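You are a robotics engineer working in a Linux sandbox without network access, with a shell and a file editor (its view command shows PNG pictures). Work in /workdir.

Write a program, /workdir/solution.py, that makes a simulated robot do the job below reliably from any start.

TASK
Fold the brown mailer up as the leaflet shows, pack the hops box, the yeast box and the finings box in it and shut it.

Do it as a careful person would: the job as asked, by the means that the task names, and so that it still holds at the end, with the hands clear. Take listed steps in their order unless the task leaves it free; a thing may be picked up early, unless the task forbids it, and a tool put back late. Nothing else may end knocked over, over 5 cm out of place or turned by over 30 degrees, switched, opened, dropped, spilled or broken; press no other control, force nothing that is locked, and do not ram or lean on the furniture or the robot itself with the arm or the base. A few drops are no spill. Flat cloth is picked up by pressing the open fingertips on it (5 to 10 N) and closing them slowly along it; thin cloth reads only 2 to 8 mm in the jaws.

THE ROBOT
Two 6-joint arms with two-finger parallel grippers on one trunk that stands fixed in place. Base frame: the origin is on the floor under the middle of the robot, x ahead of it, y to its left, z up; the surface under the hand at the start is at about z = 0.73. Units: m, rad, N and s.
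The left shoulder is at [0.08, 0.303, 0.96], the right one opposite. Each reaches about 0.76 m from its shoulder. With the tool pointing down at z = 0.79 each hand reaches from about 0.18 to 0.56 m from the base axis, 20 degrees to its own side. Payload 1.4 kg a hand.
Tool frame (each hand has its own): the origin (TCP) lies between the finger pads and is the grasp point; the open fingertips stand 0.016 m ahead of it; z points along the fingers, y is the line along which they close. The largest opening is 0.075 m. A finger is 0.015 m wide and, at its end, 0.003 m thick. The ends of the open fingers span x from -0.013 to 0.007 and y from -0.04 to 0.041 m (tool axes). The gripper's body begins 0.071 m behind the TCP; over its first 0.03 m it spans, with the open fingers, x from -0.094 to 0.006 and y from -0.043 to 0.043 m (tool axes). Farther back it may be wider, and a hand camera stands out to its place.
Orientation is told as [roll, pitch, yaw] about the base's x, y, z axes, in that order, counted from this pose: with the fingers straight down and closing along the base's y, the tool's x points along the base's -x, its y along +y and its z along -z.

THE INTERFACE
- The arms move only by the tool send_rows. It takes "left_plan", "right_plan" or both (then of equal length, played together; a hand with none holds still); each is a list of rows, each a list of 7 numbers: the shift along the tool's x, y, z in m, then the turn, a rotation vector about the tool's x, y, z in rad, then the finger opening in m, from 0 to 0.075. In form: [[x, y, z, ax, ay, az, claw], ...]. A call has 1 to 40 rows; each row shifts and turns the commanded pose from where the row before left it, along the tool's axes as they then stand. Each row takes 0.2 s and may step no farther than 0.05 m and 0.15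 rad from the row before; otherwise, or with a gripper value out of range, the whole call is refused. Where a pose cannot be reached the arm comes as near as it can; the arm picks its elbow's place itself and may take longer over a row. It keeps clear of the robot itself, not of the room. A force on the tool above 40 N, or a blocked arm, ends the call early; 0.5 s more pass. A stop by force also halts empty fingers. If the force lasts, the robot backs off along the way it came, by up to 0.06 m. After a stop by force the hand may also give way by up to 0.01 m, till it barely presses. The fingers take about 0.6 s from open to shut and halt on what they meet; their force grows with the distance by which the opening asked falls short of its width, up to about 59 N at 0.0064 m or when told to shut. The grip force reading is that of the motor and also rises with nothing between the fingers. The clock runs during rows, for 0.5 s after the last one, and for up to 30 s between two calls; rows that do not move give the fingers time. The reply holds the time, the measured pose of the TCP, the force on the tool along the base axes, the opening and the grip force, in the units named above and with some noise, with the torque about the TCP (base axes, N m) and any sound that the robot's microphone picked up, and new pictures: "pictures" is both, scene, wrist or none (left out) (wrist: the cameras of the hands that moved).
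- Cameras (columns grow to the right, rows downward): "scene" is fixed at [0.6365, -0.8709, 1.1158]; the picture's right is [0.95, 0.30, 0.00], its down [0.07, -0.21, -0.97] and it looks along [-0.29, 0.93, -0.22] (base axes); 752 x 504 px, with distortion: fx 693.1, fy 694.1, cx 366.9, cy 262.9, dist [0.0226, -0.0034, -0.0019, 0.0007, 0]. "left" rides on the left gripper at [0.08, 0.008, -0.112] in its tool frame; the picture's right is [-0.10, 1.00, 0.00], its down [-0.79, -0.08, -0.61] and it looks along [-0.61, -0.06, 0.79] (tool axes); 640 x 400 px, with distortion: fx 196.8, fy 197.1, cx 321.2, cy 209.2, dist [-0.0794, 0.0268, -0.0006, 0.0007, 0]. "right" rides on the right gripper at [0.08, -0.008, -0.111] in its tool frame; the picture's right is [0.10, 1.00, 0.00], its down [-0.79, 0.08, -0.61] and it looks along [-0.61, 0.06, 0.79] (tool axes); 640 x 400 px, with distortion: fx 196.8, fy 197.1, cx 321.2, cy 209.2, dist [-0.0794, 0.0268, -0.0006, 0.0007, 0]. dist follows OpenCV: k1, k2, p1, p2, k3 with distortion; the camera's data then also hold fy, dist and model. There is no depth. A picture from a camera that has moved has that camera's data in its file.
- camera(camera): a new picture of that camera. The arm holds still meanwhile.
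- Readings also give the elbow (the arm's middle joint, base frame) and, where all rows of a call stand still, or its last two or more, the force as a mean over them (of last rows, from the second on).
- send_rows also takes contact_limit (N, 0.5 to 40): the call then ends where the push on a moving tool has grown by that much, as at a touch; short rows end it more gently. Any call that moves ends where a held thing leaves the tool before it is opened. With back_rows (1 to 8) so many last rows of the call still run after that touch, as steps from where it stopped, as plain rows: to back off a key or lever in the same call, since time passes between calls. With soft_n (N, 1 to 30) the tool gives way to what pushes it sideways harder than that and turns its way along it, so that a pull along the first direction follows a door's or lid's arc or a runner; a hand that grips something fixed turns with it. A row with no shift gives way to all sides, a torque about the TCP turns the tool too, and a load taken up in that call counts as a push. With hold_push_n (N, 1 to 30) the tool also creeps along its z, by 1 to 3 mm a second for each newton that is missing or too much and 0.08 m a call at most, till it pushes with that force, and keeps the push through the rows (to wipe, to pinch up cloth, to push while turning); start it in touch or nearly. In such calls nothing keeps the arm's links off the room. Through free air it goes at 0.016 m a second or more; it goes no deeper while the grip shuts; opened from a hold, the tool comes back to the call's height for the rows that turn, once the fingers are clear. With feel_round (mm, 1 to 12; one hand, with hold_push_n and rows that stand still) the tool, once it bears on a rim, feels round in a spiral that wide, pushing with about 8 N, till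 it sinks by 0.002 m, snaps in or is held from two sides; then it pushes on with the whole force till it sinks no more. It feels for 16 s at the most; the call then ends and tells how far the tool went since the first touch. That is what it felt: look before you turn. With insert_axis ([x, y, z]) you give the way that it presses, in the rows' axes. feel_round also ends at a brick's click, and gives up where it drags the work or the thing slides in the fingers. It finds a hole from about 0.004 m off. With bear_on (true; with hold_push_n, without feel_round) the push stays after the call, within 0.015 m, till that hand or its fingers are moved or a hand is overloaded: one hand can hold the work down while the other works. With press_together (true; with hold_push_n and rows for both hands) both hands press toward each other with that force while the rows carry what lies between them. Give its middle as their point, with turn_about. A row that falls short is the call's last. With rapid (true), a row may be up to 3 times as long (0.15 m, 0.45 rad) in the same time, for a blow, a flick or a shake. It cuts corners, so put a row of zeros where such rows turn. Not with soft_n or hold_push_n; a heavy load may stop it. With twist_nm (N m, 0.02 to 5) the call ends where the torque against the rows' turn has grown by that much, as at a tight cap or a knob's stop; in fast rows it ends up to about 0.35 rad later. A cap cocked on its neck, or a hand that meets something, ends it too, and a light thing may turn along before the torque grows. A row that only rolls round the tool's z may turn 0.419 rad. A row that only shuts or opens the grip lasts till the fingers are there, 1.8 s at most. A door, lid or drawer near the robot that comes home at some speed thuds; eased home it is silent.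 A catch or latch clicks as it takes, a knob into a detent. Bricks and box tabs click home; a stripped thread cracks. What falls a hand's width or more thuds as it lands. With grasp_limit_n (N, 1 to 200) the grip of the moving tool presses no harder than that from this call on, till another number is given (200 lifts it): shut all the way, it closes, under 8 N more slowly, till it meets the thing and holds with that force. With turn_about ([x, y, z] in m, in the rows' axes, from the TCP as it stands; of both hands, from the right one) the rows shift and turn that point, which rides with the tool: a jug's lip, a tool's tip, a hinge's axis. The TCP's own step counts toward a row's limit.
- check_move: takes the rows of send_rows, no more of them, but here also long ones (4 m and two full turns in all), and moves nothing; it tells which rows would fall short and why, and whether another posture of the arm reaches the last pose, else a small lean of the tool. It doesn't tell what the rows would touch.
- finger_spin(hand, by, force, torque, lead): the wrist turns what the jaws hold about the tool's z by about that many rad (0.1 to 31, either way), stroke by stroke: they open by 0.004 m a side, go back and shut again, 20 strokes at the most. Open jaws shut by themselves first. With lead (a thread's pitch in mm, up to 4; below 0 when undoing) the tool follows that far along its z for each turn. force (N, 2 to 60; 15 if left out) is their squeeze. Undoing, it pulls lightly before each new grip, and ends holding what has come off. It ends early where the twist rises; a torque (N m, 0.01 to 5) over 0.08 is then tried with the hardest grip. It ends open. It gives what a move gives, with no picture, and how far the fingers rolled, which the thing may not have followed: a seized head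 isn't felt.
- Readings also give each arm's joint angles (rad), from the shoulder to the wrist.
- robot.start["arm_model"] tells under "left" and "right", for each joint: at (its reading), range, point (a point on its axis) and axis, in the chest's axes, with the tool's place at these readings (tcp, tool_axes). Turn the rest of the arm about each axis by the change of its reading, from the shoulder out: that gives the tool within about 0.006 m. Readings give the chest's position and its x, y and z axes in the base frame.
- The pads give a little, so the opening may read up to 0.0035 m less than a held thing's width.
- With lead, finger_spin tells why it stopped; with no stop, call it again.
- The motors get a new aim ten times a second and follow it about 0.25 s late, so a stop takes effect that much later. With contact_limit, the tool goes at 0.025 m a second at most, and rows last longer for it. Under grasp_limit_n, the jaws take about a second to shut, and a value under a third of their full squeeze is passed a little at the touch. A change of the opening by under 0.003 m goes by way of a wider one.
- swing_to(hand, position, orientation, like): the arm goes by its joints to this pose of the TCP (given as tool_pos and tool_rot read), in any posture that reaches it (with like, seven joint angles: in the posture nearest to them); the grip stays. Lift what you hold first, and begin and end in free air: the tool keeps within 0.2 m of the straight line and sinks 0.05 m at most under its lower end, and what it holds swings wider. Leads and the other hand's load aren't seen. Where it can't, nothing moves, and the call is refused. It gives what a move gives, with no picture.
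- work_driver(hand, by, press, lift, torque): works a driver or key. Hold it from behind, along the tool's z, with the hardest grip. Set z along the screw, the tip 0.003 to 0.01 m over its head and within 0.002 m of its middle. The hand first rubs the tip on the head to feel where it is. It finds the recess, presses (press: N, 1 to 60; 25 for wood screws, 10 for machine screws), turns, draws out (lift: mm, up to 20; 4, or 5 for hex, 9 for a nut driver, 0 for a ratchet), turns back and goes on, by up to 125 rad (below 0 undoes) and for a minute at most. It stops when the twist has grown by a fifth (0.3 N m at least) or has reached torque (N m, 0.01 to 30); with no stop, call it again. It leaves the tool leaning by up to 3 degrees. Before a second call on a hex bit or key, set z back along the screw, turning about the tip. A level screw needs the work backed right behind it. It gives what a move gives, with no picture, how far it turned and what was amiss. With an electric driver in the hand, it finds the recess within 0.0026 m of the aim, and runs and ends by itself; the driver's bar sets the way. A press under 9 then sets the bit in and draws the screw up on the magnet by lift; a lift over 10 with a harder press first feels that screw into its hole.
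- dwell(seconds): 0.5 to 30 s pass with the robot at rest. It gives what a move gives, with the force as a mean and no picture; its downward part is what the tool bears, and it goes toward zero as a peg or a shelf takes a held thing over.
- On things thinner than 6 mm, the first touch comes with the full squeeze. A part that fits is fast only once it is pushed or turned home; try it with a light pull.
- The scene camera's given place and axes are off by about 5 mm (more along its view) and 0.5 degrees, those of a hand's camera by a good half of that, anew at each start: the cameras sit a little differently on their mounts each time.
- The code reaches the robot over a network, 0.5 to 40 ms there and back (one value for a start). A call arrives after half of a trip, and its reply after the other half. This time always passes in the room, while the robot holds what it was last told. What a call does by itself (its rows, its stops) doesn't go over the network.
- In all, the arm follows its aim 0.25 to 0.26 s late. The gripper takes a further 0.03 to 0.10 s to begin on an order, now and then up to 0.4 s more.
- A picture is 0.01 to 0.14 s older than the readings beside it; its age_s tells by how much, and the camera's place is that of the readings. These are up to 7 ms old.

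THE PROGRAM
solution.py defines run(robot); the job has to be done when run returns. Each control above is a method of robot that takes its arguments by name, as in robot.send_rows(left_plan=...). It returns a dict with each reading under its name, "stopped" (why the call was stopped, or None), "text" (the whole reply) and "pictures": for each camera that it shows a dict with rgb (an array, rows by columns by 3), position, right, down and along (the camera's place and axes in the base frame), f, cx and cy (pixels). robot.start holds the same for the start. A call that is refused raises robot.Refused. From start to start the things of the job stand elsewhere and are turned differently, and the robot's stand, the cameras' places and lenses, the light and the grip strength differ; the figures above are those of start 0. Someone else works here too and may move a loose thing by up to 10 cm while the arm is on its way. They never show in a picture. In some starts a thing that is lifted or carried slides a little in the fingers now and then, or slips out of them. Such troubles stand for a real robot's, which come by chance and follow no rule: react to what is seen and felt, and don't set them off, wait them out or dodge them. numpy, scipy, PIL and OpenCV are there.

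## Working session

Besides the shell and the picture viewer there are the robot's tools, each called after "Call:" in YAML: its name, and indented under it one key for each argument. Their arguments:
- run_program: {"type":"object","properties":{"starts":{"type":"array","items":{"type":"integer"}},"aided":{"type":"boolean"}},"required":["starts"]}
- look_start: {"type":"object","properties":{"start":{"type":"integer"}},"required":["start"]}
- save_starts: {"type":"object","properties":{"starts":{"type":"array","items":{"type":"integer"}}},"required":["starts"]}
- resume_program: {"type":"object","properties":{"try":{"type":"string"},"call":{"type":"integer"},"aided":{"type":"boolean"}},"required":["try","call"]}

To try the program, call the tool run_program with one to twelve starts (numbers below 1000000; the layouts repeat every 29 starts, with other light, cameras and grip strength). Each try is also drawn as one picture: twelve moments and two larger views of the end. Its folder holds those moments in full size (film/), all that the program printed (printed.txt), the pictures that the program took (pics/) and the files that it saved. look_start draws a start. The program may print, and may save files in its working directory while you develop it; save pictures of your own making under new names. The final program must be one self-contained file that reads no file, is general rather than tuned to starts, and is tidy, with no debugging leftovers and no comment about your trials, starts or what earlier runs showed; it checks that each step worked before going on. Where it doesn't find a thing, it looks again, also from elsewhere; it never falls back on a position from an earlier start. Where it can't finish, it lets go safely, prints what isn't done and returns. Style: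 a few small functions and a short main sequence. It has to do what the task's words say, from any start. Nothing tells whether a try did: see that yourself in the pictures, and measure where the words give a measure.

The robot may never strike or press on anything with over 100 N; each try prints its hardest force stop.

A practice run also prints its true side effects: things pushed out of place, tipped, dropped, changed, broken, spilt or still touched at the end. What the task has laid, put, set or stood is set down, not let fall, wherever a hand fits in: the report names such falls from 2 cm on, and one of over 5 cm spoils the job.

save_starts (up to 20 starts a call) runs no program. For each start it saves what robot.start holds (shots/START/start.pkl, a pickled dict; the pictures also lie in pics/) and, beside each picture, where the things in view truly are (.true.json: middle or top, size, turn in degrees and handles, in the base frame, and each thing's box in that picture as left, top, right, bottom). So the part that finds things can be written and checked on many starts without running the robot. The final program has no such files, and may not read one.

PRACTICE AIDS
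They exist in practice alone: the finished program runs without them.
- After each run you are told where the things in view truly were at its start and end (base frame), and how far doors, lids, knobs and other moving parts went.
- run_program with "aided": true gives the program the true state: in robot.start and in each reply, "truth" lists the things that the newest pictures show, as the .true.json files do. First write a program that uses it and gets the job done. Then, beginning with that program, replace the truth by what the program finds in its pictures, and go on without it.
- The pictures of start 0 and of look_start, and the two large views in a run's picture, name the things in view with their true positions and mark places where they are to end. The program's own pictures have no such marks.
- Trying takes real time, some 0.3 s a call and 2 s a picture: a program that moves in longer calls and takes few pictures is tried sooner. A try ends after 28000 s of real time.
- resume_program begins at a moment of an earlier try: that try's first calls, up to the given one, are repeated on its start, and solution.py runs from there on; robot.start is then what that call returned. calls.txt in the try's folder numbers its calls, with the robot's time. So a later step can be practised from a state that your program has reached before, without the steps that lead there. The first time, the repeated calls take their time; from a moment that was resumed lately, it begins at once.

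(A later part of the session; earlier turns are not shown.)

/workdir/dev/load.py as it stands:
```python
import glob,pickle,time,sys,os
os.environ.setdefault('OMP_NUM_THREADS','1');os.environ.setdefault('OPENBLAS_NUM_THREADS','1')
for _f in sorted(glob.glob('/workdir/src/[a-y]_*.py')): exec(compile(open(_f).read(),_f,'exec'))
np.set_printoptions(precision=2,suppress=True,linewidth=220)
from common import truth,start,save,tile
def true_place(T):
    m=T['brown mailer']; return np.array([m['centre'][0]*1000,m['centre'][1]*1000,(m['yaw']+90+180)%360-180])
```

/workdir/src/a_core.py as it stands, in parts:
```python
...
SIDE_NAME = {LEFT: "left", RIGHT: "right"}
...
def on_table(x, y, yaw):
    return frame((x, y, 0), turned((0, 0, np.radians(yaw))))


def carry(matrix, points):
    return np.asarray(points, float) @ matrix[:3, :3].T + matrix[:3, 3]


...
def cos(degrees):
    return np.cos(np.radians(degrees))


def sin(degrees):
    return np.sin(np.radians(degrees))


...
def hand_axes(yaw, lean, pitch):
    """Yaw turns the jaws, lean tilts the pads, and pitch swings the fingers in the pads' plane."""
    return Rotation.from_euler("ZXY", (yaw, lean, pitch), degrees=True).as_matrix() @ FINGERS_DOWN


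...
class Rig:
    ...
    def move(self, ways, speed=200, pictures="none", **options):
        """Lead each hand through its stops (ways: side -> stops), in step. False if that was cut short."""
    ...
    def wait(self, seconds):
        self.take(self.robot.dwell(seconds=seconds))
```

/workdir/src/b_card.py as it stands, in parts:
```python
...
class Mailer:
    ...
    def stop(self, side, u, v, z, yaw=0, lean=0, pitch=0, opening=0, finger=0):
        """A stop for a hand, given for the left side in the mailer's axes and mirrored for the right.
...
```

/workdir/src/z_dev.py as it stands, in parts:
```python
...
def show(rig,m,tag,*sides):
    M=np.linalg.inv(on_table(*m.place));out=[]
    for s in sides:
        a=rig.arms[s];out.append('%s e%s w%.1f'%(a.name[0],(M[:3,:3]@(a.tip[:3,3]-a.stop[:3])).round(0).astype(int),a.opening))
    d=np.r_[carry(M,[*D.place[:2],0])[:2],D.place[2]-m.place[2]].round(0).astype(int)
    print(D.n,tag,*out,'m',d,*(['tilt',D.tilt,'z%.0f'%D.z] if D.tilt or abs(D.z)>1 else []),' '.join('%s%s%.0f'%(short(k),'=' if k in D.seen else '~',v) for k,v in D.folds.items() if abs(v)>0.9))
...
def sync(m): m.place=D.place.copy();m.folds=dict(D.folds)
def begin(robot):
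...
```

Call:
run_program:
  starts: [6,35,64,93,122,151]
  aided: true

```text
start 6: the program ran to its end; ended at 54 s after 24 calls; force stops 0; side effects: none; picture: runs/014_start6/film.png
truly, at the start (base frame, m): brown mailer middle [0.391, -0.047, 0.731], turned -92.0 degrees; hops box middle [0.602, 0.195, 0.738], turned -26.0 degrees; brown mailer inside top [0.395, -0.047, 0.733], turned -92.0 degrees; yeast box middle [0.543, -0.317, 0.738], turned -75.0 degrees; finings box middle [0.689, -0.358, 0.738], turned -34.0 degrees; brown mailer right inner wall middle [0.383, -0.255, 0.731], turned to 0.0 degrees (shut 90.0, open 0.0); brown mailer right wall top middle [0.385, -0.218, 0.731], turned to 0.0 degrees (shut 90.0, open 0.0); brown mailer right front ear middle [0.292, -0.166, 0.731], turned to -0.0 degrees (shut 90.0, open 0.0); brown mailer right outer wall middle [0.386, -0.18, 0.731], turned to 0.0 degrees (shut 90.0, open 0.0); brown mailer left front ear middle [0.301, 0.079, 0.731], turned to -0.0 degrees (shut 90.0, open 0.0); brown mailer right back ear middle [0.481, -0.173, 0.731], turned to 0.0 degrees (shut 90.0, open 0.0); brown mailer front wall middle [0.295, -0.043, 0.731], turned to 0.0 degrees (shut 90.0, open 0.0); brown mailer left outer wall middle [0.396, 0.086, 0.731], turned to 0.0 degrees (shut 90.0, open 0.0); brown mailer left wall top middle [0.398, 0.124, 0.731], turned to 0.0 degrees (shut 90.0, open 0.0); brown mailer left inner wall middle [0.399, 0.161, 0.731], turned to 0.0 degrees (shut 90.0, open 0.0); brown mailer back wall middle [0.487, -0.051, 0.731], turned to -0.0 degrees (shut 90.0, open 0.0)
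truly, at the end (base frame, m): brown mailer middle [0.391, -0.047, 0.732], turned -92.0 degrees; hops box middle [0.602, 0.195, 0.738], turned -26.0 degrees; brown mailer inside top [0.395, -0.047, 0.733], turned -92.0 degrees; yeast box middle [0.543, -0.317, 0.738], turned -75.0 degrees; finings box middle [0.689, -0.358, 0.738], turned -34.0 degrees; brown mailer left inner wall middle [0.399, 0.161, 0.732], turned to -0.6 degrees (shut 90.0, open 0.0); brown mailer left wall top middle [0.398, 0.124, 0.732], turned to -0.7 degrees (shut 90.0, open 0.0); brown mailer left outer wall middle [0.396, 0.086, 0.732], turned to 0.7 degrees (shut 90.0, open 0.0); brown mailer right outer wall middle [0.386, -0.18, 0.732], turned to 0.0 degrees (shut 90.0, open 0.0); brown mailer back wall middle [0.487, -0.051, 0.732], turned to 0.0 degrees (shut 90.0, open 0.0); brown mailer front wall middle [0.295, -0.043, 0.732], turned to 0.0 degrees (shut 90.0, open 0.0); brown mailer right back ear middle [0.481, -0.173, 0.732], turned to 0.0 degrees (shut 90.0, open 0.0); brown mailer right front ear middle [0.292, -0.166, 0.732], turned to 0.0 degrees (shut 90.0, open 0.0); brown mailer right wall top middle [0.384, -0.218, 0.732], turned to -0.0 degrees (shut 90.0, open 0.0); brown mailer left back ear middle [0.49, 0.072, 0.732], turned to 0.0 degrees (shut 90.0, open 0.0); brown mailer left front ear middle [0.301, 0.079, 0.732], turned to 0.0 degrees (shut 90.0, open 0.0)
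truly, parts that move: brown mailer right inner wall turns from 90 (shut) to 0 (open) degrees: 0 at the start, 0 to 0 on the way, 0 at the end; brown mailer right wall top turns from 90 (shut) to 0 (open) degrees: 0 at the start, 0 to 0 on the way, -0 at the end; brown mailer right front ear turns from 90 (shut) to 0 (open) degrees: -0 at the start, -0 to -0 on the way, 0 at the end; brown mailer right outer wall turns from 90 (shut) to 0 (open) degrees: 0 at the start, 0 to 0 on the way, 0 at the end; brown mailer left front ear turns from 90 (shut) to 0 (open) degrees: -0 at the start, -0 to -0 on the way, 0 at the end; brown mailer right back ear turns from 90 (shut) to 0 (open) degrees: 0 at the start, 0 to 0 on the way, 0 at the end; brown mailer front wall turns from 90 (shut) to 0 (open) degrees: 0 at the start, 0 to 0 on the way, 0 at the end; brown mailer left outer wall turns from 90 (shut) to 0 (open) degrees: 0 at the start, 0 to 5.2 on the way, 0.7 at the end
20 0.4530868100319197
-7 12 0
13 hover l e[-3  1  2] w75.1 r e[-3 -2  1] w0.0 m [0 0 1] 
14 down l e[0 0 2] w75.1 r e[-2 -1 10] w0.0 m [0 0 1] 
15 close l e[-1 10  1] w41.4 r e[-2 -1  9] w0.0 m [0 0 1] 
16 a8 l e[ 0 10 -3] w41.4 m [0 0 1] lo=2 lt=1
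17 a16 l e[ 0 11 -2] w41.4 m [0 0 1] lo=4 lt=4 li=4
18 a24 l e[ 0 12 -2] w41.4 m [0 0 1] lo=5 lt=7 li=7
19 a32 l e[ 0 13 -2] w41.4 m [0 0 1] lo=5 lt=10 li=10
20 a40 l e[-2  5 -2] w41.1 m [0 0 1] 
21 a50 l e[ 0  0 -2] w41.1 m [0 0 1] 
22 a60 l e[ 1  1 -1] w41.1 m [0 0 1] 
23 free l e[-3  0  2] w75.1 m [0 0 1]

start 35: the program ran to its end; ended at 54 s after 24 calls; force stops 0; side effects: none; picture: runs/014_start35/film.png
truly, at the start (base frame, m): brown mailer middle [0.391, -0.047, 0.731], turned -92.0 degrees; hops box middle [0.602, 0.195, 0.738], turned -26.0 degrees; brown mailer inside top [0.395, -0.047, 0.733], turned -92.0 degrees; yeast box middle [0.543, -0.317, 0.738], turned -75.0 degrees; finings box middle [0.689, -0.358, 0.738], turned -34.0 degrees; brown mailer right wall top middle [0.385, -0.218, 0.731], turned to 0.0 degrees (shut 90.0, open 0.0); brown mailer right inner wall middle [0.383, -0.255, 0.731], turned to 0.0 degrees (shut 90.0, open 0.0); brown mailer right front ear middle [0.292, -0.166, 0.731], turned to -0.0 degrees (shut 90.0, open 0.0); brown mailer right outer wall middle [0.386, -0.18, 0.731], turned to 0.0 degrees (shut 90.0, open 0.0); brown mailer left front ear middle [0.301, 0.079, 0.731], turned to -0.0 degrees (shut 90.0, open 0.0); brown mailer front wall middle [0.295, -0.043, 0.731], turned to 0.0 degrees (shut 90.0, open 0.0); brown mailer left outer wall middle [0.396, 0.086, 0.731], turned to 0.0 degrees (shut 90.0, open 0.0); brown mailer left wall top middle [0.398, 0.124, 0.731], turned to 0.0 degrees (shut 90.0, open 0.0); brown mailer right back ear middle [0.481, -0.173, 0.731], turned to 0.0 degrees (shut 90.0, open 0.0); brown mailer left inner wall middle [0.399, 0.161, 0.731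], turned to 0.0 degrees (shut 90.0, open 0.0); brown mailer left back ear middle [0.49, 0.072, 0.731], turned to 0.0 degrees (shut 90.0, open 0.0)
truly, at the end (base frame, m): brown mailer middle [0.391, -0.048, 0.732], turned -92.0 degrees; hops box middle [0.602, 0.195, 0.738], turned -26.0 degrees; brown mailer inside top [0.395, -0.048, 0.733], turned -92.0 degrees; yeast box middle [0.543, -0.317, 0.738], turned -75.0 degrees; finings box middle [0.689, -0.358, 0.738], turned -34.0 degrees; brown mailer left inner wall middle [0.399, 0.16, 0.733], turned to 0.1 degrees (shut 90.0, open 0.0); brown mailer left wall top middle [0.398, 0.123, 0.732], turned to 0.1 degrees (shut 90.0, open 0.0); brown mailer left outer wall middle [0.396, 0.085, 0.732], turned to 0.7 degrees (shut 90.0, open 0.0); brown mailer right outer wall middle [0.386, -0.18, 0.732], turned to 0.0 degrees (shut 90.0, open 0.0); brown mailer front wall middle [0.295, -0.044, 0.732], turned to 0.0 degrees (shut 90.0, open 0.0); brown mailer back wall middle [0.487, -0.051, 0.732], turned to 0.0 degrees (shut 90.0, open 0.0); brown mailer right front ear middle [0.292, -0.166, 0.732], turned to 0.0 degrees (shut 90.0, open 0.0); brown mailer right back ear middle [0.481, -0.174, 0.732], turned to 0.0 degrees (shut 90.0, open 0.0); brown mailer right wall top middle [0.384, -0.218, 0.732], turned to -0.0 degrees (shut 90.0, open 0.0); brown mailer left front ear middle [0.301, 0.079, 0.732], turned to 0.0 degrees (shut 90.0, open 0.0); brown mailer left back ear middle [0.491, 0.071, 0.732], turned to 0.0 degrees (shut 90.0, open 0.0)
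truly, parts that move: brown mailer right wall top turns from 90 (shut) to 0 (open) degrees: 0 at the start, 0 to 0 on the way, -0 at the end; brown mailer right inner wall turns from 90 (shut) to 0 (open) degrees: 0 at the start, 0 to 0 on the way, 0 at the end; brown mailer right front ear turns from 90 (shut) to 0 (open) degrees: -0 at the start, -0 to -0 on the way, 0 at the end; brown mailer right outer wall turns from 90 (shut) to 0 (open) degrees: 0 at the start, 0 to 0 on the way, 0 at the end; brown mailer left front ear turns from 90 (shut) to 0 (open) degrees: -0 at the start, -0 to -0 on the way, 0 at the end; brown mailer front wall turns from 90 (shut) to 0 (open) degrees: 0 at the start, 0 to 0.1 on the way, 0 at the end; brown mailer left outer wall turns from 90 (shut) to 0 (open) degrees: 0 at the start, 0 to 6 on the way, 0.7 at the end; brown mailer left wall top turns from 90 (shut) to 0 (open) degrees: 0 at the start, -0.7 to 9.4 on the way, 0.1 at the end
20 0.497823123033626
-2 12 0
13 hover l e[-1 -1  1] w75.0 r e[-2  0  1] w0.0 m [0 0 0] 
14 down l e[ 0 -2  2] w75.0 r e[-2  0 10] w0.0 m [0 0 0] 
15 close l e[-1  7  5] w44.2 r e[-2 -1 10] w0.0 m [ 0 -1  0] li=3
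16 a8 l e[ 1  9 -2] w41.7 m [ 0 -1  0] lo=1 lt=1 li=3
17 a16 l e[ 1 11 -3] w41.7 m [ 0 -1  0] lo=3 lt=3 li=3
18 a24 l e[ 1 12 -2] w41.7 m [ 0 -1  0] lo=5 lt=6 li=6
19 a32 l e[ 1 12 -2] w41.7 m [ 0 -1  0] lo=6 lt=9 li=9
20 a40 l e[-2  4 -2] w41.1 m [ 0 -1  0] 
21 a50 l e[ 0  1 -2] w41.1 m [ 0 -1  0] 
22 a60 l e[ 0  3 -3] w41.1 m [ 0 -1  0] 
23 free l e[-4 -1  2] w75.0 m [ 0 -1  0]

start 64: the program ran to its end; ended at 54 s after 24 calls; force stops 0; side effects: none; picture: runs/014_start64/film.png
truly, at the start (base frame, m): brown mailer middle [0.391, -0.047, 0.731], turned -92.0 degrees; hops box middle [0.602, 0.195, 0.738], turned -26.0 degrees; brown mailer inside top [0.395, -0.047, 0.733], turned -92.0 degrees; yeast box middle [0.543, -0.317, 0.738], turned -75.0 degrees; finings box middle [0.689, -0.358, 0.738], turned -34.0 degrees; brown mailer left front ear middle [0.301, 0.079, 0.731], turned to -0.0 degrees (shut 90.0, open 0.0); brown mailer right inner wall middle [0.383, -0.255, 0.731], turned to 0.0 degrees (shut 90.0, open 0.0); brown mailer right wall top middle [0.385, -0.218, 0.731], turned to 0.0 degrees (shut 90.0, open 0.0); brown mailer left outer wall middle [0.396, 0.086, 0.731], turned to 0.0 degrees (shut 90.0, open 0.0); brown mailer right outer wall middle [0.386, -0.18, 0.731], turned to 0.0 degrees (shut 90.0, open 0.0); brown mailer left wall top middle [0.398, 0.124, 0.731], turned to 0.0 degrees (shut 90.0, open 0.0); brown mailer right front ear middle [0.292, -0.166, 0.731], turned to -0.0 degrees (shut 90.0, open 0.0); brown mailer left inner wall middle [0.399, 0.161, 0.731], turned to 0.0 degrees (shut 90.0, open 0.0); brown mailer front wall middle [0.295, -0.043, 0.731], turned to 0.0 degrees (shut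 90.0, open 0.0); brown mailer right back ear middle [0.481, -0.173, 0.731], turned to 0.0 degrees (shut 90.0, open 0.0); brown mailer left back ear middle [0.49, 0.072, 0.731], turned to 0.0 degrees (shut 90.0, open 0.0)
truly, at the end (base frame, m): brown mailer middle [0.391, -0.047, 0.732], turned -92.0 degrees; hops box middle [0.602, 0.195, 0.738], turned -26.0 degrees; brown mailer inside top [0.395, -0.047, 0.733], turned -92.0 degrees; yeast box middle [0.543, -0.317, 0.738], turned -75.0 degrees; finings box middle [0.689, -0.358, 0.738], turned -34.0 degrees; brown mailer left inner wall middle [0.399, 0.161, 0.732], turned to -0.1 degrees (shut 90.0, open 0.0); brown mailer left wall top middle [0.398, 0.124, 0.732], turned to -0.2 degrees (shut 90.0, open 0.0); brown mailer left outer wall middle [0.396, 0.086, 0.732], turned to 0.4 degrees (shut 90.0, open 0.0); brown mailer right outer wall middle [0.386, -0.18, 0.732], turned to 0.0 degrees (shut 90.0, open 0.0); brown mailer back wall middle [0.487, -0.051, 0.732], turned to 0.0 degrees (shut 90.0, open 0.0); brown mailer front wall middle [0.295, -0.043, 0.732], turned to 0.0 degrees (shut 90.0, open 0.0); brown mailer right back ear middle [0.481, -0.173, 0.732], turned to 0.0 degrees (shut 90.0, open 0.0); brown mailer right front ear middle [0.292, -0.166, 0.732], turned to 0.0 degrees (shut 90.0, open 0.0); brown mailer right wall top middle [0.384, -0.218, 0.732], turned to -0.0 degrees (shut 90.0, open 0.0); brown mailer left back ear middle [0.49, 0.072, 0.732], turned to 0.0 degrees (shut 90.0, open 0.0); brown mailer left front ear middle [0.301, 0.079, 0.732], turned to 0.0 degrees (shut 90.0, open 0.0)
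truly, parts that move: brown mailer left front ear turns from 90 (shut) to 0 (open) degrees: -0 at the start, -0 to -0 on the way, 0 at the end; brown mailer right inner wall turns from 90 (shut) to 0 (open) degrees: 0 at the start, 0 to 0 on the way, 0 at the end; brown mailer right wall top turns from 90 (shut) to 0 (open) degrees: 0 at the start, 0 to 0 on the way, -0 at the end; brown mailer left outer wall turns from 90 (shut) to 0 (open) degrees: 0 at the start, 0 to 3.9 on the way, 0.4 at the end; brown mailer right outer wall turns from 90 (shut) to 0 (open) degrees: 0 at the start, 0 to 0 on the way, 0 at the end; brown mailer left wall top turns from 90 (shut) to 0 (open) degrees: 0 at the start, -0.2 to 6.8 on the way, -0.2 at the end; brown mailer right front ear turns from 90 (shut) to 0 (open) degrees: -0 at the start, -0 to -0 on the way, 0 at the end; brown mailer left inner wall turns from 90 (shut) to 0 (open) degrees: 0 at the start, -0.1 to 6.4 on the way, -0.1 at the end
20 0.4153730714591296
-15 12 0
13 hover l e[-3  2  2] w75.2 r e[-2 -3  2] w0.0 m [0 0 0] 
14 down l e[-1  1  3] w74.8 r e[-1 -1 10] w0.0 m [0 0 0] 
15 close l e[-1 10  2] w41.2 r e[-1 -1 10] w0.0 m [0 0 0] 
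16 a8 l e[ 0 10 -3] w41.2 m [0 0 0] lo=2
17 a16 l e[ 0 11 -4] w41.2 m [0 0 0] lo=3 lt=4 li=3
18 a24 l e[ 0 12 -4] w41.2 m [0 0 0] lo=4 lt=7 li=6
19 a32 l e[-2  6 -3] w40.8 m [0 0 0] 
20 a40 l e[ 0  1 -3] w40.8 m [0 0 0] 
21 a50 l e[ 0  1 -2] w40.8 m [0 0 0] 
22 a60 l e[-1  0 -2] w40.8 m [0 0 0] 
23 free l e[-3  1  0] w74.8 m [0 0 0]

start 93: the program ran to its end; ended at 55 s after 24 calls; force stops 0; side effects: none; picture: runs/014_start93/film.png
truly, at the start (base frame, m): brown mailer middle [0.391, -0.047, 0.731], turned -92.0 degrees; hops box middle [0.602, 0.195, 0.738], turned -26.0 degrees; brown mailer inside top [0.395, -0.047, 0.733], turned -92.0 degrees; yeast box middle [0.543, -0.317, 0.738], turned -75.0 degrees; finings box middle [0.689, -0.358, 0.738], turned -34.0 degrees; brown mailer left front ear middle [0.301, 0.079, 0.731], turned to -0.0 degrees (shut 90.0, open 0.0); brown mailer left outer wall middle [0.396, 0.086, 0.731], turned to 0.0 degrees (shut 90.0, open 0.0); brown mailer left wall top middle [0.398, 0.124, 0.731], turned to 0.0 degrees (shut 90.0, open 0.0); brown mailer front wall middle [0.295, -0.043, 0.731], turned to 0.0 degrees (shut 90.0, open 0.0); brown mailer left inner wall middle [0.399, 0.161, 0.731], turned to 0.0 degrees (shut 90.0, open 0.0); folded green t-shirt middle [0.457, -0.595, 0.759], turned -89.0 degrees; folded green t-shirt middle [0.453, -0.593, 0.739], turned -91.0 degrees; brown mailer left back ear middle [0.49, 0.072, 0.731], turned to 0.0 degrees (shut 90.0, open 0.0); brown mailer back wall middle [0.487, -0.051, 0.731], turned to -0.0 degrees (shut 90.0, open 0.0); brown mailer right front ear middle [0.292, -0.166, 0.731], turned to -0.0 degrees (shut 90.0, open 0.0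); brown mailer right outer wall middle [0.386, -0.18, 0.731], turned to 0.0 degrees (shut 90.0, open 0.0)
truly, at the end (base frame, m): brown mailer middle [0.391, -0.047, 0.732], turned -92.0 degrees; hops box middle [0.602, 0.195, 0.738], turned -26.0 degrees; brown mailer inside top [0.395, -0.047, 0.733], turned -92.0 degrees; yeast box middle [0.543, -0.317, 0.738], turned -75.0 degrees; finings box middle [0.689, -0.358, 0.738], turned -34.0 degrees; brown mailer left inner wall middle [0.399, 0.161, 0.732], turned to 0.1 degrees (shut 90.0, open 0.0); brown mailer left wall top middle [0.398, 0.124, 0.732], turned to -0.0 degrees (shut 90.0, open 0.0); brown mailer left outer wall middle [0.396, 0.086, 0.732], turned to 0.1 degrees (shut 90.0, open 0.0); brown mailer right outer wall middle [0.386, -0.18, 0.732], turned to 0.0 degrees (shut 90.0, open 0.0); brown mailer back wall middle [0.487, -0.051, 0.732], turned to 0.0 degrees (shut 90.0, open 0.0); brown mailer front wall middle [0.295, -0.043, 0.732], turned to 0.0 degrees (shut 90.0, open 0.0); brown mailer right back ear middle [0.481, -0.173, 0.732], turned to 0.0 degrees (shut 90.0, open 0.0); brown mailer right front ear middle [0.292, -0.166, 0.732], turned to 0.0 degrees (shut 90.0, open 0.0); brown mailer right wall top middle [0.384, -0.218, 0.732], turned to -0.0 degrees (shut 90.0, open 0.0); brown mailer left front ear middle [0.301, 0.079, 0.732], turned to 0.0 degrees (shut 90.0, open 0.0); brown mailer left back ear middle [0.49, 0.072, 0.732], turned to 0.0 degrees (shut 90.0, open 0.0)
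truly, parts that move: brown mailer left front ear turns from 90 (shut) to 0 (open) degrees: -0 at the start, -0 to -0 on the way, 0 at the end; brown mailer left outer wall turns from 90 (shut) to 0 (open) degrees: 0 at the start, 0 to 5.5 on the way, 0.1 at the end; brown mailer left wall top turns from 90 (shut) to 0 (open) degrees: 0 at the start, 0 to 4.5 on the way, -0 at the end; brown mailer front wall turns from 90 (shut) to 0 (open) degrees: 0 at the start, 0 to 0 on the way, 0 at the end; brown mailer left inner wall turns from 90 (shut) to 0 (open) degrees: 0 at the start, 0 to 4.1 on the way, 0.1 at the end; brown mailer left back ear turns from 90 (shut) to 0 (open) degrees: 0 at the start, 0 to 0 on the way, 0 at the end; brown mailer back wall turns from 90 (shut) to 0 (open) degrees: -0 at the start, -0 to -0 on the way, 0 at the end; brown mailer right front ear turns from 90 (shut) to 0 (open) degrees: -0 at the start, -0 to -0 on the way, 0 at the end
20 0.4963684672664658
-7 12 -25
13 hover l e[-4  1  3] w75.0 r e[-2 -3  2] w0.0 m [0 0 1] 
14 down l e[-1  0  2] w75.0 r e[-1 -1 10] w0.0 m [0 0 1] 
15 close l e[-1 10  1] w41.4 r e[-1 -1 10] w0.0 m [0 0 1] 
16 a8 l e[-1 10 -3] w41.2 m [0 0 1] lo=2
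17 a16 l e[-1 11 -5] w41.2 m [0 0 1] lo=4 lt=3 li=2
18 a24 l e[-1 13 -6] w41.2 m [0 0 1] lo=6 lt=4 li=4
19 a32 l e[-2  5 -3] w41.0 m [0 0 1] 
20 a40 l e[-4  2 -2] w41.0 m [0 0 1] 
21 a50 l e[-1  2 -2] w41.0 m [0 0 1] 
22 a60 l e[ 0  1 -2] w41.0 m [0 0 1] 
23 free l e[ 0 -1  1] w75.0 m [0 0 1]

start 122: the program ran to its end; ended at 54 s after 24 calls; force stops 0; side effects: none; picture: runs/014_start122/film.png
truly, at the start (base frame, m): brown mailer middle [0.391, -0.047, 0.731], turned -92.0 degrees; hops box middle [0.602, 0.195, 0.738], turned -26.0 degrees; brown mailer inside top [0.395, -0.047, 0.733], turned -92.0 degrees; yeast box middle [0.543, -0.317, 0.738], turned -75.0 degrees; finings box middle [0.689, -0.358, 0.738], turned -34.0 degrees; brown mailer right inner wall middle [0.383, -0.255, 0.731], turned to 0.0 degrees (shut 90.0, open 0.0); brown mailer right wall top middle [0.385, -0.218, 0.731], turned to 0.0 degrees (shut 90.0, open 0.0); brown mailer right front ear middle [0.292, -0.166, 0.731], turned to -0.0 degrees (shut 90.0, open 0.0); brown mailer right outer wall middle [0.386, -0.18, 0.731], turned to 0.0 degrees (shut 90.0, open 0.0); brown mailer right back ear middle [0.481, -0.173, 0.731], turned to 0.0 degrees (shut 90.0, open 0.0); brown mailer front wall middle [0.295, -0.043, 0.731], turned to 0.0 degrees (shut 90.0, open 0.0); brown mailer back wall middle [0.487, -0.051, 0.731], turned to -0.0 degrees (shut 90.0, open 0.0); brown mailer right lid wing middle [0.578, -0.167, 0.731], turned to 0.0 degrees (shut 90.0, open 0.0); brown mailer left inner wall middle [0.399, 0.161, 0.731], turned to 0.0 degrees (shut 90.0, open 0.0); brown mailer left front ear middle [0.301, 0.079, 0.731], turned to -0.0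 degrees (shut 90.0, open 0.0); brown mailer left wall top middle [0.398, 0.124, 0.731], turned to 0.0 degrees (shut 90.0, open 0.0)
truly, at the end (base frame, m): brown mailer middle [0.391, -0.049, 0.731], turned -92.0 degrees; hops box middle [0.602, 0.195, 0.738], turned -26.0 degrees; brown mailer inside top [0.395, -0.049, 0.733], turned -92.0 degrees; yeast box middle [0.543, -0.317, 0.738], turned -75.0 degrees; finings box middle [0.689, -0.358, 0.738], turned -34.0 degrees; brown mailer left inner wall middle [0.399, 0.159, 0.733], turned to 1.0 degrees (shut 90.0, open 0.0); brown mailer left wall top middle [0.397, 0.122, 0.732], turned to 1.0 degrees (shut 90.0, open 0.0); brown mailer left outer wall middle [0.396, 0.084, 0.732], turned to 0.1 degrees (shut 90.0, open 0.0); brown mailer right outer wall middle [0.386, -0.182, 0.732], turned to 0.4 degrees (shut 90.0, open 0.0); brown mailer back wall middle [0.487, -0.053, 0.732], turned to 0.0 degrees (shut 90.0, open 0.0); brown mailer front wall middle [0.295, -0.045, 0.732], turned to 0.2 degrees (shut 90.0, open 0.0); brown mailer right back ear middle [0.481, -0.175, 0.732], turned to 0.0 degrees (shut 90.0, open 0.0); brown mailer right front ear middle [0.291, -0.168, 0.732], turned to 0.0 degrees (shut 90.0, open 0.0); brown mailer right wall top middle [0.384, -0.22, 0.732], turned to -0.0 degrees (shut 90.0, open 0.0); brown mailer left back ear middle [0.49, 0.07, 0.732], turned to 0.0 degrees (shut 90.0, open 0.0); brown mailer left front ear middle [0.301, 0.077, 0.732], turned to -0.0 degrees (shut 90.0, open 0.0)
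truly, parts that move: brown mailer right inner wall turns from 90 (shut) to 0 (open) degrees: 0 at the start, 0 to 0 on the way, 0 at the end; brown mailer right wall top turns from 90 (shut) to 0 (open) degrees: 0 at the start, 0 to 0 on the way, -0 at the end; brown mailer right front ear turns from 90 (shut) to 0 (open) degrees: -0 at the start, -0 to -0 on the way, 0 at the end; brown mailer right outer wall turns from 90 (shut) to 0 (open) degrees: 0 at the start, 0 to 0.4 on the way, 0.4 at the end; brown mailer right back ear turns from 90 (shut) to 0 (open) degrees: 0 at the start, 0 to 0 on the way, 0 at the end; brown mailer front wall turns from 90 (shut) to 0 (open) degrees: 0 at the start, 0 to 0.2 on the way, 0.2 at the end; brown mailer back wall turns from 90 (shut) to 0 (open) degrees: -0 at the start, -0 to -0 on the way, 0 at the end; brown mailer right lid wing turns from 90 (shut) to 0 (open) degrees: 0 at the start, 0 to 0 on the way, 0 at the end
20 0.5125782905333938
-7 22 0
13 hover l e[-4  1  2] w75.0 r e[-4 -2  2] w0.0 m [0 0 0] 
14 down l e[0 0 2] w75.0 r e[-2 -1 10] w0.0 m [0 0 0] 
15 close l e[-2 16  3] w22.9 r e[-2 -2 10] w0.0 m [ 0 -2  0] 
16 a8 l e[-3  5 -2] w21.1 m [ 0 -2  0] lt=1 li=1
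17 a16 l e[-1  1 -1] w21.1 m [ 0 -2  0] lt=1 li=1
18 a24 l e[-1  1 -2] w21.1 m [ 0 -2  0] lt=1 li=1
19 a32 l e[ 0  1 -2] w21.1 m [ 0 -2  0] lt=1 li=1
20 a40 l e[-1  0 -2] w21.1 m [ 0 -2  0] lt=1 li=1
21 a50 l e[-1  0 -2] w21.1 m [ 0 -2  0] lt=1 li=1
22 a60 l e[ 0  0 -1] w21.1 m [ 0 -2  0] lt=1 li=1
23 free l e[-3  1  2] w74.7 m [ 0 -2  0] lt=1 li=1

start 151: the program ran to its end; ended at 55 s after 24 calls; force stops 0; side effects: none; picture: runs/014_start151/film.png
truly, at the start (base frame, m): brown mailer middle [0.391, -0.047, 0.731], turned -92.0 degrees; hops box middle [0.602, 0.195, 0.738], turned -26.0 degrees; brown mailer inside top [0.395, -0.047, 0.733], turned -92.0 degrees; yeast box middle [0.543, -0.317, 0.738], turned -75.0 degrees; finings box middle [0.689, -0.358, 0.738], turned -34.0 degrees; brown mailer left front ear middle [0.301, 0.079, 0.731], turned to -0.0 degrees (shut 90.0, open 0.0); brown mailer right inner wall middle [0.383, -0.255, 0.731], turned to 0.0 degrees (shut 90.0, open 0.0); brown mailer left outer wall middle [0.396, 0.086, 0.731], turned to 0.0 degrees (shut 90.0, open 0.0); brown mailer right wall top middle [0.385, -0.218, 0.731], turned to 0.0 degrees (shut 90.0, open 0.0); brown mailer left wall top middle [0.398, 0.124, 0.731], turned to 0.0 degrees (shut 90.0, open 0.0); brown mailer right outer wall middle [0.386, -0.18, 0.731], turned to 0.0 degrees (shut 90.0, open 0.0); brown mailer front wall middle [0.295, -0.043, 0.731], turned to 0.0 degrees (shut 90.0, open 0.0); brown mailer left inner wall middle [0.399, 0.161, 0.731], turned to 0.0 degrees (shut 90.0, open 0.0); brown mailer right back ear middle [0.481, -0.173, 0.731], turned to 0.0 degrees (shut 90.0, open 0.0); brown mailer right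 front ear middle [0.292, -0.166, 0.731], turned to -0.0 degrees (shut 90.0, open 0.0); brown mailer left back ear middle [0.49, 0.072, 0.731], turned to 0.0 degrees (shut 90.0, open 0.0)
truly, at the end (base frame, m): brown mailer middle [0.391, -0.047, 0.731], turned -92.0 degrees; hops box middle [0.602, 0.195, 0.738], turned -26.0 degrees; brown mailer inside top [0.395, -0.047, 0.733], turned -92.0 degrees; yeast box middle [0.543, -0.317, 0.738], turned -75.0 degrees; finings box middle [0.689, -0.358, 0.738], turned -34.0 degrees; brown mailer left inner wall middle [0.399, 0.161, 0.733], turned to -1.6 degrees (shut 90.0, open 0.0); brown mailer left wall top middle [0.398, 0.124, 0.732], turned to 2.8 degrees (shut 90.0, open 0.0); brown mailer left outer wall middle [0.396, 0.086, 0.732], turned to 0.2 degrees (shut 90.0, open 0.0); brown mailer right outer wall middle [0.386, -0.18, 0.732], turned to 0.0 degrees (shut 90.0, open 0.0); brown mailer back wall middle [0.487, -0.051, 0.732], turned to 0.0 degrees (shut 90.0, open 0.0); brown mailer front wall middle [0.295, -0.043, 0.732], turned to 0.0 degrees (shut 90.0, open 0.0); brown mailer right back ear middle [0.481, -0.173, 0.732], turned to 0.0 degrees (shut 90.0, open 0.0); brown mailer right front ear middle [0.292, -0.166, 0.732], turned to 0.0 degrees (shut 90.0, open 0.0); brown mailer right wall top middle [0.384, -0.218, 0.732], turned to -0.0 degrees (shut 90.0, open 0.0); brown mailer left back ear middle [0.49, 0.072, 0.732], turned to 0.0 degrees (shut 90.0, open 0.0); brown mailer left front ear middle [0.301, 0.079, 0.732], turned to 0.0 degrees (shut 90.0, open 0.0)
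truly, parts that move: brown mailer left front ear turns from 90 (shut) to 0 (open) degrees: -0 at the start, -0 to -0 on the way, 0 at the end; brown mailer right inner wall turns from 90 (shut) to 0 (open) degrees: 0 at the start, 0 to 0 on the way, 0 at the end; brown mailer left outer wall turns from 90 (shut) to 0 (open) degrees: 0 at the start, 0 to 9.8 on the way, 0.2 at the end; brown mailer right wall top turns from 90 (shut) to 0 (open) degrees: 0 at the start, 0 to 0 on the way, -0 at the end; brown mailer left wall top turns from 90 (shut) to 0 (open) degrees: 0 at the start, 0 to 17.7 on the way, 2.8 at the end; brown mailer right outer wall turns from 90 (shut) to 0 (open) degrees: 0 at the start, 0 to 0 on the way, 0 at the end; brown mailer front wall turns from 90 (shut) to 0 (open) degrees: 0 at the start, 0 to 0 on the way, 0 at the end; brown mailer left inner wall turns from 90 (shut) to 0 (open) degrees: 0 at the start, -1.6 to 14.6 on the way, -1.6 at the end
20 0.4389184249766282
-7 12 25
13 hover l e[-3  1  3] w74.9 r e[-3 -2  2] w0.0 m [0 0 1] 
14 down l e[-1  1  2] w74.9 r e[-2 -1 10] w0.0 m [0 0 1] 
15 close l e[-1  9  1] w41.6 r e[-2 -1 10] w0.0 m [0 0 1] 
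16 a8 l e[ 0 10 -2] w41.6 m [0 0 1] lo=3 lt=1 li=1
17 a16 l e[ 0 10  2] w41.6 m [0 0 1] lo=5 lt=4 li=4
18 a24 l e[ 0 10  1] w41.6 m [0 0 1] lo=6 lt=7 li=7
19 a32 l e[-1 11  3] w41.6 m [0 0 1] lo=7 lt=11 li=10
20 a40 l e[-1 11  4] w41.6 m [0 0 1] lo=9 lt=14 li=13
21 a50 l e[-1 14  3] w41.6 m [0 0 1] lo=10 lt=18 li=15
22 a60 l e[1 1 1] w41.3 m [0 0 1] lt=3 li=-2
23 free l e[-2  1  2] w74.9 m [0 0 1] lt=3 li=-2
```

```bash
cd /workdir
cat > dev/x2.py <<'EOF'
def jaw_lift(rig,m,side,u,edge,hinge,top=38,grip=4,press=7,lean0=-2.0,pitch=0):
    w=min(75,edge+3-(hinge-3));v=edge+3-w
    S=lambda z,lean,o=w:np.r_[m.stop(side,u,v,z,0,lean,pitch,w,-1)[:6],o]
    rig.move({side:[S(40,lean0),S(8,lean0)]},grasp_limit_n=200)
    rig.move({side:[S(3-press,lean0)]},speed=25)
    def sh(t):
        T=np.linalg.inv(on_table(*m.place))@rig.arms[side].tip;o=rig.arms[side].opening
        show(rig,m,t+' '+str((carry(T,[[0,-side*o/2,0],[0,side*o/2,0]])[:,1:]*(side,1)).ravel())+' f%.1f'%rig.reply[SIDE_NAME[side]+'_finger_force'])
    sh('down')
    rig.move({side:[S(3-press,lean0,0)]*3},grasp_limit_n=grip);sh('shut')
    for a in (6,20,top):
        rig.move({side:[S(3-press,a,0)]});sh('a%d'%a)
    rig.move({side:[S(3-press,top,75),S(40,top,75),S(60,0,75)]});show(rig,m,'free')
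def trial(robot):
    rig,m=begin(robot)
    jaw_lift(rig,m,1,-90,153.5,95)
    jaw_lift(rig,m,1,0,242,174.3)
    jaw_lift(rig,m,1,90,153.5,95,grip=2,pitch=-15)
    rig.move({1:[[340,260,180,0,0,0,75]]})
    jaw_lift(rig,m,-1,-90,153.5,95,grip=7,press=10)
    jaw_lift(rig,m,-1,0,242,174.3,grip=3,press=10,top=48)
EOF
./mk x2
```

```text
(no output)
```

Call:
run_program:
  starts: [6]
  aided: true

```text
start 6: the program ran to its end; ended at 84 s after 38 calls; force stops 0; side effects: none; picture: runs/015_start6/film.png
truly, at the start (base frame, m): brown mailer middle [0.391, -0.047, 0.731], turned -92.0 degrees; hops box middle [0.602, 0.195, 0.738], turned -26.0 degrees; brown mailer inside top [0.395, -0.047, 0.733], turned -92.0 degrees; yeast box middle [0.543, -0.317, 0.738], turned -75.0 degrees; finings box middle [0.689, -0.358, 0.738], turned -34.0 degrees; brown mailer right inner wall middle [0.383, -0.255, 0.731], turned to 0.0 degrees (shut 90.0, open 0.0); brown mailer right wall top middle [0.385, -0.218, 0.731], turned to 0.0 degrees (shut 90.0, open 0.0); brown mailer right front ear middle [0.292, -0.166, 0.731], turned to -0.0 degrees (shut 90.0, open 0.0); brown mailer right outer wall middle [0.386, -0.18, 0.731], turned to 0.0 degrees (shut 90.0, open 0.0); brown mailer left front ear middle [0.301, 0.079, 0.731], turned to -0.0 degrees (shut 90.0, open 0.0); brown mailer right back ear middle [0.481, -0.173, 0.731], turned to 0.0 degrees (shut 90.0, open 0.0); brown mailer front wall middle [0.295, -0.043, 0.731], turned to 0.0 degrees (shut 90.0, open 0.0); brown mailer left outer wall middle [0.396, 0.086, 0.731], turned to 0.0 degrees (shut 90.0, open 0.0); brown mailer left wall top middle [0.398, 0.124, 0.731], turned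 to 0.0 degrees (shut 90.0, open 0.0); brown mailer left inner wall middle [0.399, 0.161, 0.731], turned to 0.0 degrees (shut 90.0, open 0.0); brown mailer back wall middle [0.487, -0.051, 0.731], turned to -0.0 degrees (shut 90.0, open 0.0)
truly, at the end (base frame, m): brown mailer middle [0.388, -0.055, 0.732], turned -92.0 degrees; hops box middle [0.602, 0.195, 0.738], turned -26.0 degrees; brown mailer inside top [0.392, -0.055, 0.733], turned -92.0 degrees; yeast box middle [0.543, -0.317, 0.738], turned -75.0 degrees; finings box middle [0.689, -0.358, 0.738], turned -34.0 degrees; brown mailer right inner wall middle [0.382, -0.263, 0.732], turned to 0.4 degrees (shut 90.0, open 0.0); brown mailer right wall top middle [0.383, -0.226, 0.732], turned to 0.5 degrees (shut 90.0, open 0.0); brown mailer right outer wall middle [0.384, -0.188, 0.732], turned to -0.0 degrees (shut 90.0, open 0.0); brown mailer right front ear middle [0.29, -0.175, 0.732], turned to -0.0 degrees (shut 90.0, open 0.0); brown mailer right back ear middle [0.479, -0.18, 0.732], turned to 0.0 degrees (shut 90.0, open 0.0); brown mailer right lid wing middle [0.575, -0.173, 0.732], turned to 0.0 degrees (shut 90.0, open 0.0); brown mailer left inner wall middle [0.394, 0.153, 0.732], turned to 0.0 degrees (shut 90.0, open 0.0); brown mailer front wall middle [0.292, -0.052, 0.732], turned to 0.0 degrees (shut 90.0, open 0.0); brown mailer back wall middle [0.484, -0.058, 0.732], turned to -0.0 degrees (shut 90.0, open 0.0); brown mailer left wall top middle [0.393, 0.116, 0.732], turned to 0.5 degrees (shut 90.0, open 0.0); brown mailer left outer wall middle [0.392, 0.078, 0.732], turned to -0.0 degrees (shut 90.0, open 0.0)
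truly, parts that move: brown mailer right inner wall turns from 90 (shut) to 0 (open) degrees: 0 at the start, 0 to 0.6 on the way, 0.4 at the end; brown mailer right wall top turns from 90 (shut) to 0 (open) degrees: 0 at the start, -0.5 to 0.5 on the way, 0.5 at the end; brown mailer right front ear turns from 90 (shut) to 0 (open) degrees: -0 at the start, -0 to -0 on the way, -0 at the end; brown mailer right outer wall turns from 90 (shut) to 0 (open) degrees: 0 at the start, 0 to 0.1 on the way, -0 at the end; brown mailer left front ear turns from 90 (shut) to 0 (open) degrees: -0 at the start, -0 to 7.4 on the way, 0 at the end; brown mailer right back ear turns from 90 (shut) to 0 (open) degrees: 0 at the start, 0 to 0 on the way, 0 at the end; brown mailer front wall turns from 90 (shut) to 0 (open) degrees: 0 at the start, 0 to 0 on the way, 0 at the end; brown mailer left outer wall turns from 90 (shut) to 0 (open) degrees: 0 at the start, 0 to 0 on the way, -0 at the end
4 down [ 90.5   1.3 155.3  -1.2] f0.0 m [0 0 1] 
5 shut [ 91.7   1.4 154.1  -1.3] f3.5 m [0 1 1] 
6 a6 [ 92.8   2.1 151.3   7.4] f3.0 m [0 0 1] lfe=7
7 a20 [ 98.7   3.3 138.6  17.2] f0.1 m [-1  2  0] 
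8 a38 [105.4   7.5 124.2  21.9] f0.1 m [-1  4  0] 
9 free m [-1  2  0] 
11 down [172.    1.2 246.4  -1.6] f0.1 m [-1  2  0] 
12 shut [173.1   1.  245.3  -1.8] f2.5 m [-1  3  0] 
13 a6 [176.5   1.3 231.8   5.9] f0.2 m [-1  5  0] 
14 a20 [183.3   3.1 219.1  15. ] f0.1 m [-1  9  0] 
15 a38 [186.8   8.5 205.   21.9] f0.0 m [-1 10  0] 
16 free m [-1 10  0] 
18 down [ 93.4   3.5 158.2   1.5] f0.0 m [-1 10  0] 
19 shut [101.4   2.3 157.3   1.5] f1.2 m [-1 10  0] 
20 a6 [102.3   2.9 140.6   6.2] f0.0 m [ 0 10  0] 
21 a20 [122.8   6.3 122.8   6.3] f10.8 m [-1 14  0] 
22 a38 [129.5  11.8 129.5  11.8] f10.8 m [-1 14  0] 
23 free m [ 0 11  0] 
26 down [ 92.3   0.3 157.1  -2.1] f0.1 m [ 0 11  0] 
27 shut [ 93.3   0.3 156.2  -2. ] f6.1 m [ 0 10  0] 
28 a6 [ 92.5   1.6 137.6   4.3] f0.1 m [ 0 10  0] 
29 a20 [ 97.4   2.7 123.2  10.5] f0.0 m [-1  8  0] 
30 a38 [116.4  12.8 116.4  12.8] f0.0 m [-1  3  1] 
31 free m [-2  4  1] 
33 down [171.3   0.6 245.9  -2.2] f0.0 m [-2  4  1] 
34 shut [172.3   0.6 244.7  -2.2] f5.1 m [-2  3  1] 
35 a6 [174.3   1.  232.6   5.6] f0.1 m [-2  3  1] 
36 a20 [185.9   2.7 215.3  12.6] f0.7 m [-3 -6  1] 
37 a48 [191.   15.8 194.   19. ] f0.2 m [-3 -9  1] 
38 free m [-3 -8  1]
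```

```bash
cd /workdir; head -12 runs/015_start6/printed.txt
```

```text
4 down [ 90.5   1.3 155.3  -1.2] f0.0 m [0 0 1] 
5 shut [ 91.7   1.4 154.1  -1.3] f3.5 m [0 1 1] 
6 a6 [ 92.8   2.1 151.3   7.4] f3.0 m [0 0 1] lfe=7
7 a20 [ 98.7   3.3 138.6  17.2] f0.1 m [-1  2  0] 
8 a38 [105.4   7.5 124.2  21.9] f0.1 m [-1  4  0] 
9 free m [-1  2  0] 
11 down [172.    1.2 246.4  -1.6] f0.1 m [-1  2  0] 
12 shut [173.1   1.  245.3  -1.8] f2.5 m [-1  3  0] 
13 a6 [176.5   1.3 231.8   5.9] f0.2 m [-1  5  0] 
14 a20 [183.3   3.1 219.1  15. ] f0.1 m [-1  9  0] 
15 a38 [186.8   8.5 205.   21.9] f0.0 m [-1 10  0] 
16 free m [-1 10  0] 
```

```bash
cd /workdir
cat > dev/x3.py <<'EOF'
def trial(robot):
    rig,m=begin(robot)
    def flap(side,u,v,yaw,finger,pitch=0):
        d=hand_axes(yaw,0,0)[:2,1]*finger
        return lambda r,z,lean,w=0:m.stop(side,u+d[0]*r,v+d[1]*r,z,yaw,lean*finger,pitch,w,finger)
    def lift(side,F,L,hold,top=40):
        rig.move({side:[F(L+4,40,-5,60),F(L+4,8,-5,60)],-side:[hold(40),hold(10)]})
        rig.move({side:[F(L+4,-3,-5,60)],-side:[hold(-9)]},speed=25)
        rig.move({side:[F(L-4,-3,-5,44),F(L-12,-3,-5,28)]});show(rig,m,'close',side)
        rig.move({side:[F(L*cos(a)-12*cos(a*.7),L*sin(a)-6*sin(a),-5+a*.5,28) for a in np.linspace(0,top,5)[1:]]},speed=50);show(rig,m,'lift',side)
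        rig.move({side:[F(L*cos(top)+12,L*sin(top),-5+top*.5,60),F(L+15,25,-20,0)]});show(rig,m,'free',side)
    def arc(F,a,r,lean): return F(r*cos(a)+5*sin(a),1.5+r*sin(a)-3*cos(a),lean)
    def fold(side,F,a,b,r): rig.move({side:[arc(F,x,r,np.interp(x,(60,140),(-22,0))) for x in np.linspace(a,b,int(abs(a-b)/20)+2)]},speed=120)
    F=flap(1,-90,95,0,1);lift(1,F,58.5,lambda z:m.stop(-1,-90,125,z))
    rig.move({1:[F(66,3,-22),F(52,5,-22)]});show(rig,m,'under',1)
    fold(1,F,15,98,46);show(rig,m,'at 95',1)
    for t in (0,5,10,30,30):
        if t: fold(1,F,40,98,46);rig.wait(t);show(rig,m,'held')
        fold(1,F,98,35,46);show(rig,m,'after %d'%t)
    rig.move({1:[F(60,100,0)],-1:[m.stop(-1,-90,125,60)]});sync(m)
    F=flap(-1,-90,95,0,1);lift(-1,F,58.5,lambda z:m.stop(1,-50,115,z,0,0,0,75),top=30)
    rig.move({-1:[F(66,3,-22),F(52,5,-22)]});show(rig,m,'under',-1);sync(m)
    fold(-1,F,15,175,46);show(rig,m,'flat',-1)
    for t in (0,3,10):
        if t: fold(-1,F,70,175,46);rig.wait(t);show(rig,m,'held')
        fold(-1,F,175,70,46);show(rig,m,'after %d'%t)
    rig.move({-1:[F(40,80,0),F(-45,80,0),F(-45,40,0)]})
    back=[F(46*cos(a)-4*sin(a),4+46*sin(a),0) for a in (130,105,80,55,30,3)]
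    for t in (0,10):
        rig.move({-1:back});show(rig,m,'reverse',-1)
        if t: rig.wait(t)
        rig.move({-1:back[::-1]});show(rig,m,'after %d'%t)
    rig.move({-1:[F(-45,90,0)],1:[m.stop(1,-50,115,90,0,0,0,75)]},pictures='both')
EOF
./mk x3
```

```text
(no output)
```

Call:
run_program:
  starts: [6]
  aided: true

```text
start 6: the program ran to its end; ended at 159 s after 44 calls; force stops 0; side effects: none; picture: runs/016_start6/film.png
truly, at the start (base frame, m): brown mailer middle [0.391, -0.047, 0.731], turned -92.0 degrees; hops box middle [0.602, 0.195, 0.738], turned -26.0 degrees; brown mailer inside top [0.395, -0.047, 0.733], turned -92.0 degrees; yeast box middle [0.543, -0.317, 0.738], turned -75.0 degrees; finings box middle [0.689, -0.358, 0.738], turned -34.0 degrees; brown mailer right inner wall middle [0.383, -0.255, 0.731], turned to 0.0 degrees (shut 90.0, open 0.0); brown mailer right wall top middle [0.385, -0.218, 0.731], turned to 0.0 degrees (shut 90.0, open 0.0); brown mailer right front ear middle [0.292, -0.166, 0.731], turned to -0.0 degrees (shut 90.0, open 0.0); brown mailer right outer wall middle [0.386, -0.18, 0.731], turned to 0.0 degrees (shut 90.0, open 0.0); brown mailer left front ear middle [0.301, 0.079, 0.731], turned to -0.0 degrees (shut 90.0, open 0.0); brown mailer right back ear middle [0.481, -0.173, 0.731], turned to 0.0 degrees (shut 90.0, open 0.0); brown mailer front wall middle [0.295, -0.043, 0.731], turned to 0.0 degrees (shut 90.0, open 0.0); brown mailer left outer wall middle [0.396, 0.086, 0.731], turned to 0.0 degrees (shut 90.0, open 0.0); brown mailer left wall top middle [0.398, 0.124, 0.731], turned to 0.0 degrees (shut 90.0, open 0.0); brown mailer left inner wall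 middle [0.399, 0.161, 0.731], turned to 0.0 degrees (shut 90.0, open 0.0); brown mailer back wall middle [0.487, -0.051, 0.731], turned to -0.0 degrees (shut 90.0, open 0.0)
truly, at the end (base frame, m): brown mailer middle [0.391, -0.047, 0.732], turned -92.0 degrees; hops box middle [0.602, 0.195, 0.738], turned -26.0 degrees; brown mailer inside top [0.395, -0.047, 0.733], turned -92.0 degrees; yeast box middle [0.543, -0.317, 0.738], turned -75.0 degrees; finings box middle [0.689, -0.358, 0.738], turned -34.0 degrees; brown mailer left front ear middle [0.301, 0.079, 0.732], turned to 0.2 degrees (shut 90.0, open 0.0); brown mailer front wall middle [0.295, -0.043, 0.732], turned to 0.0 degrees (shut 90.0, open 0.0); brown mailer left outer wall middle [0.396, 0.086, 0.732], turned to -0.0 degrees (shut 90.0, open 0.0); brown mailer right front ear middle [0.291, -0.166, 0.732], turned to 0.8 degrees (shut 90.0, open 0.0); brown mailer left wall top middle [0.398, 0.123, 0.732], turned to 0.2 degrees (shut 90.0, open 0.0); brown mailer left inner wall middle [0.399, 0.161, 0.732], turned to -0.0 degrees (shut 90.0, open 0.0); brown mailer right outer wall middle [0.385, -0.18, 0.732], turned to 0.0 degrees (shut 90.0, open 0.0); brown mailer left back ear middle [0.49, 0.071, 0.732], turned to 0.0 degrees (shut 90.0, open 0.0); brown mailer right wall top middle [0.384, -0.218, 0.732], turned to -0.0 degrees (shut 90.0, open 0.0); brown mailer right inner wall middle [0.382, -0.255, 0.732], turned to -0.0 degrees (shut 90.0, open 0.0); brown mailer back wall middle [0.487, -0.051, 0.732], turned to -0.0 degrees (shut 90.0, open 0.0)
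truly, parts that move: brown mailer right inner wall turns from 90 (shut) to 0 (open) degrees: 0 at the start, 0 to 0 on the way, -0 at the end; brown mailer right wall top turns from 90 (shut) to 0 (open) degrees: 0 at the start, 0 to 0 on the way, -0 at the end; brown mailer right front ear turns from 90 (shut) to 0 (open) degrees: -0 at the start, -0.1 to 0.8 on the way, 0.8 at the end; brown mailer right outer wall turns from 90 (shut) to 0 (open) degrees: 0 at the start, 0 to 0 on the way, 0 at the end; brown mailer left front ear turns from 90 (shut) to 0 (open) degrees: -0 at the start, -0.1 to 0.2 on the way, 0.2 at the end; brown mailer right back ear turns from 90 (shut) to 0 (open) degrees: 0 at the start, 0 to 0 on the way, 0 at the end; brown mailer front wall turns from 90 (shut) to 0 (open) degrees: 0 at the start, 0 to 0 on the way, 0 at the end; brown mailer left outer wall turns from 90 (shut) to 0 (open) degrees: 0 at the start, 0 to 0 on the way, -0 at the end
5 close l e[-2  9  3] w30.3 m [0 0 1] 
6 lift l e[ 0 -1  0] w28.1 m [0 0 1] 
7 free l e[-3  4 -2] w0.0 m [0 0 1] 
8 under l e[0 2 0] w0.0 m [0 0 1] 
9 at 95 l e[ 0 -1  0] w0.0 m [0 0 1] 
10 after 0 m [0 0 1] 
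12 held m [0 0 1] 
13 after 5 m [0 0 1] 
15 held m [0 0 1] 
16 after 10 m [0 0 1] 
18 held m [0 0 1] 
19 after 30 m [0 0 1] 
21 held m [0 0 1] 
22 after 30 m [0 0 1] 
26 close r e[-3 -8  3] w30.0 m [0 0 0] 
27 lift r e[2 3 0] w27.8 m [0 0 0] 
28 free r e[ 0 -3  0] w0.0 m [0 0 0] 
29 under r e[-1 -2  1] w0.0 m [0 0 0] 
30 flat r e[-2 -1  2] w0.0 m [0 0 0] 
31 after 0 m [0 0 0] 
33 held m [0 0 0] 
34 after 3 m [0 0 0] 
36 held m [0 0 0] 
37 after 10 m [0 0 0] 
39 reverse r e[-3 -3  2] w0.0 m [0 0 0] 
40 after 0 m [0 0 0] 
41 reverse r e[-2 -3  2] w0.0 m [0 0 0] 
43 after 10 m [0 0 0]
```

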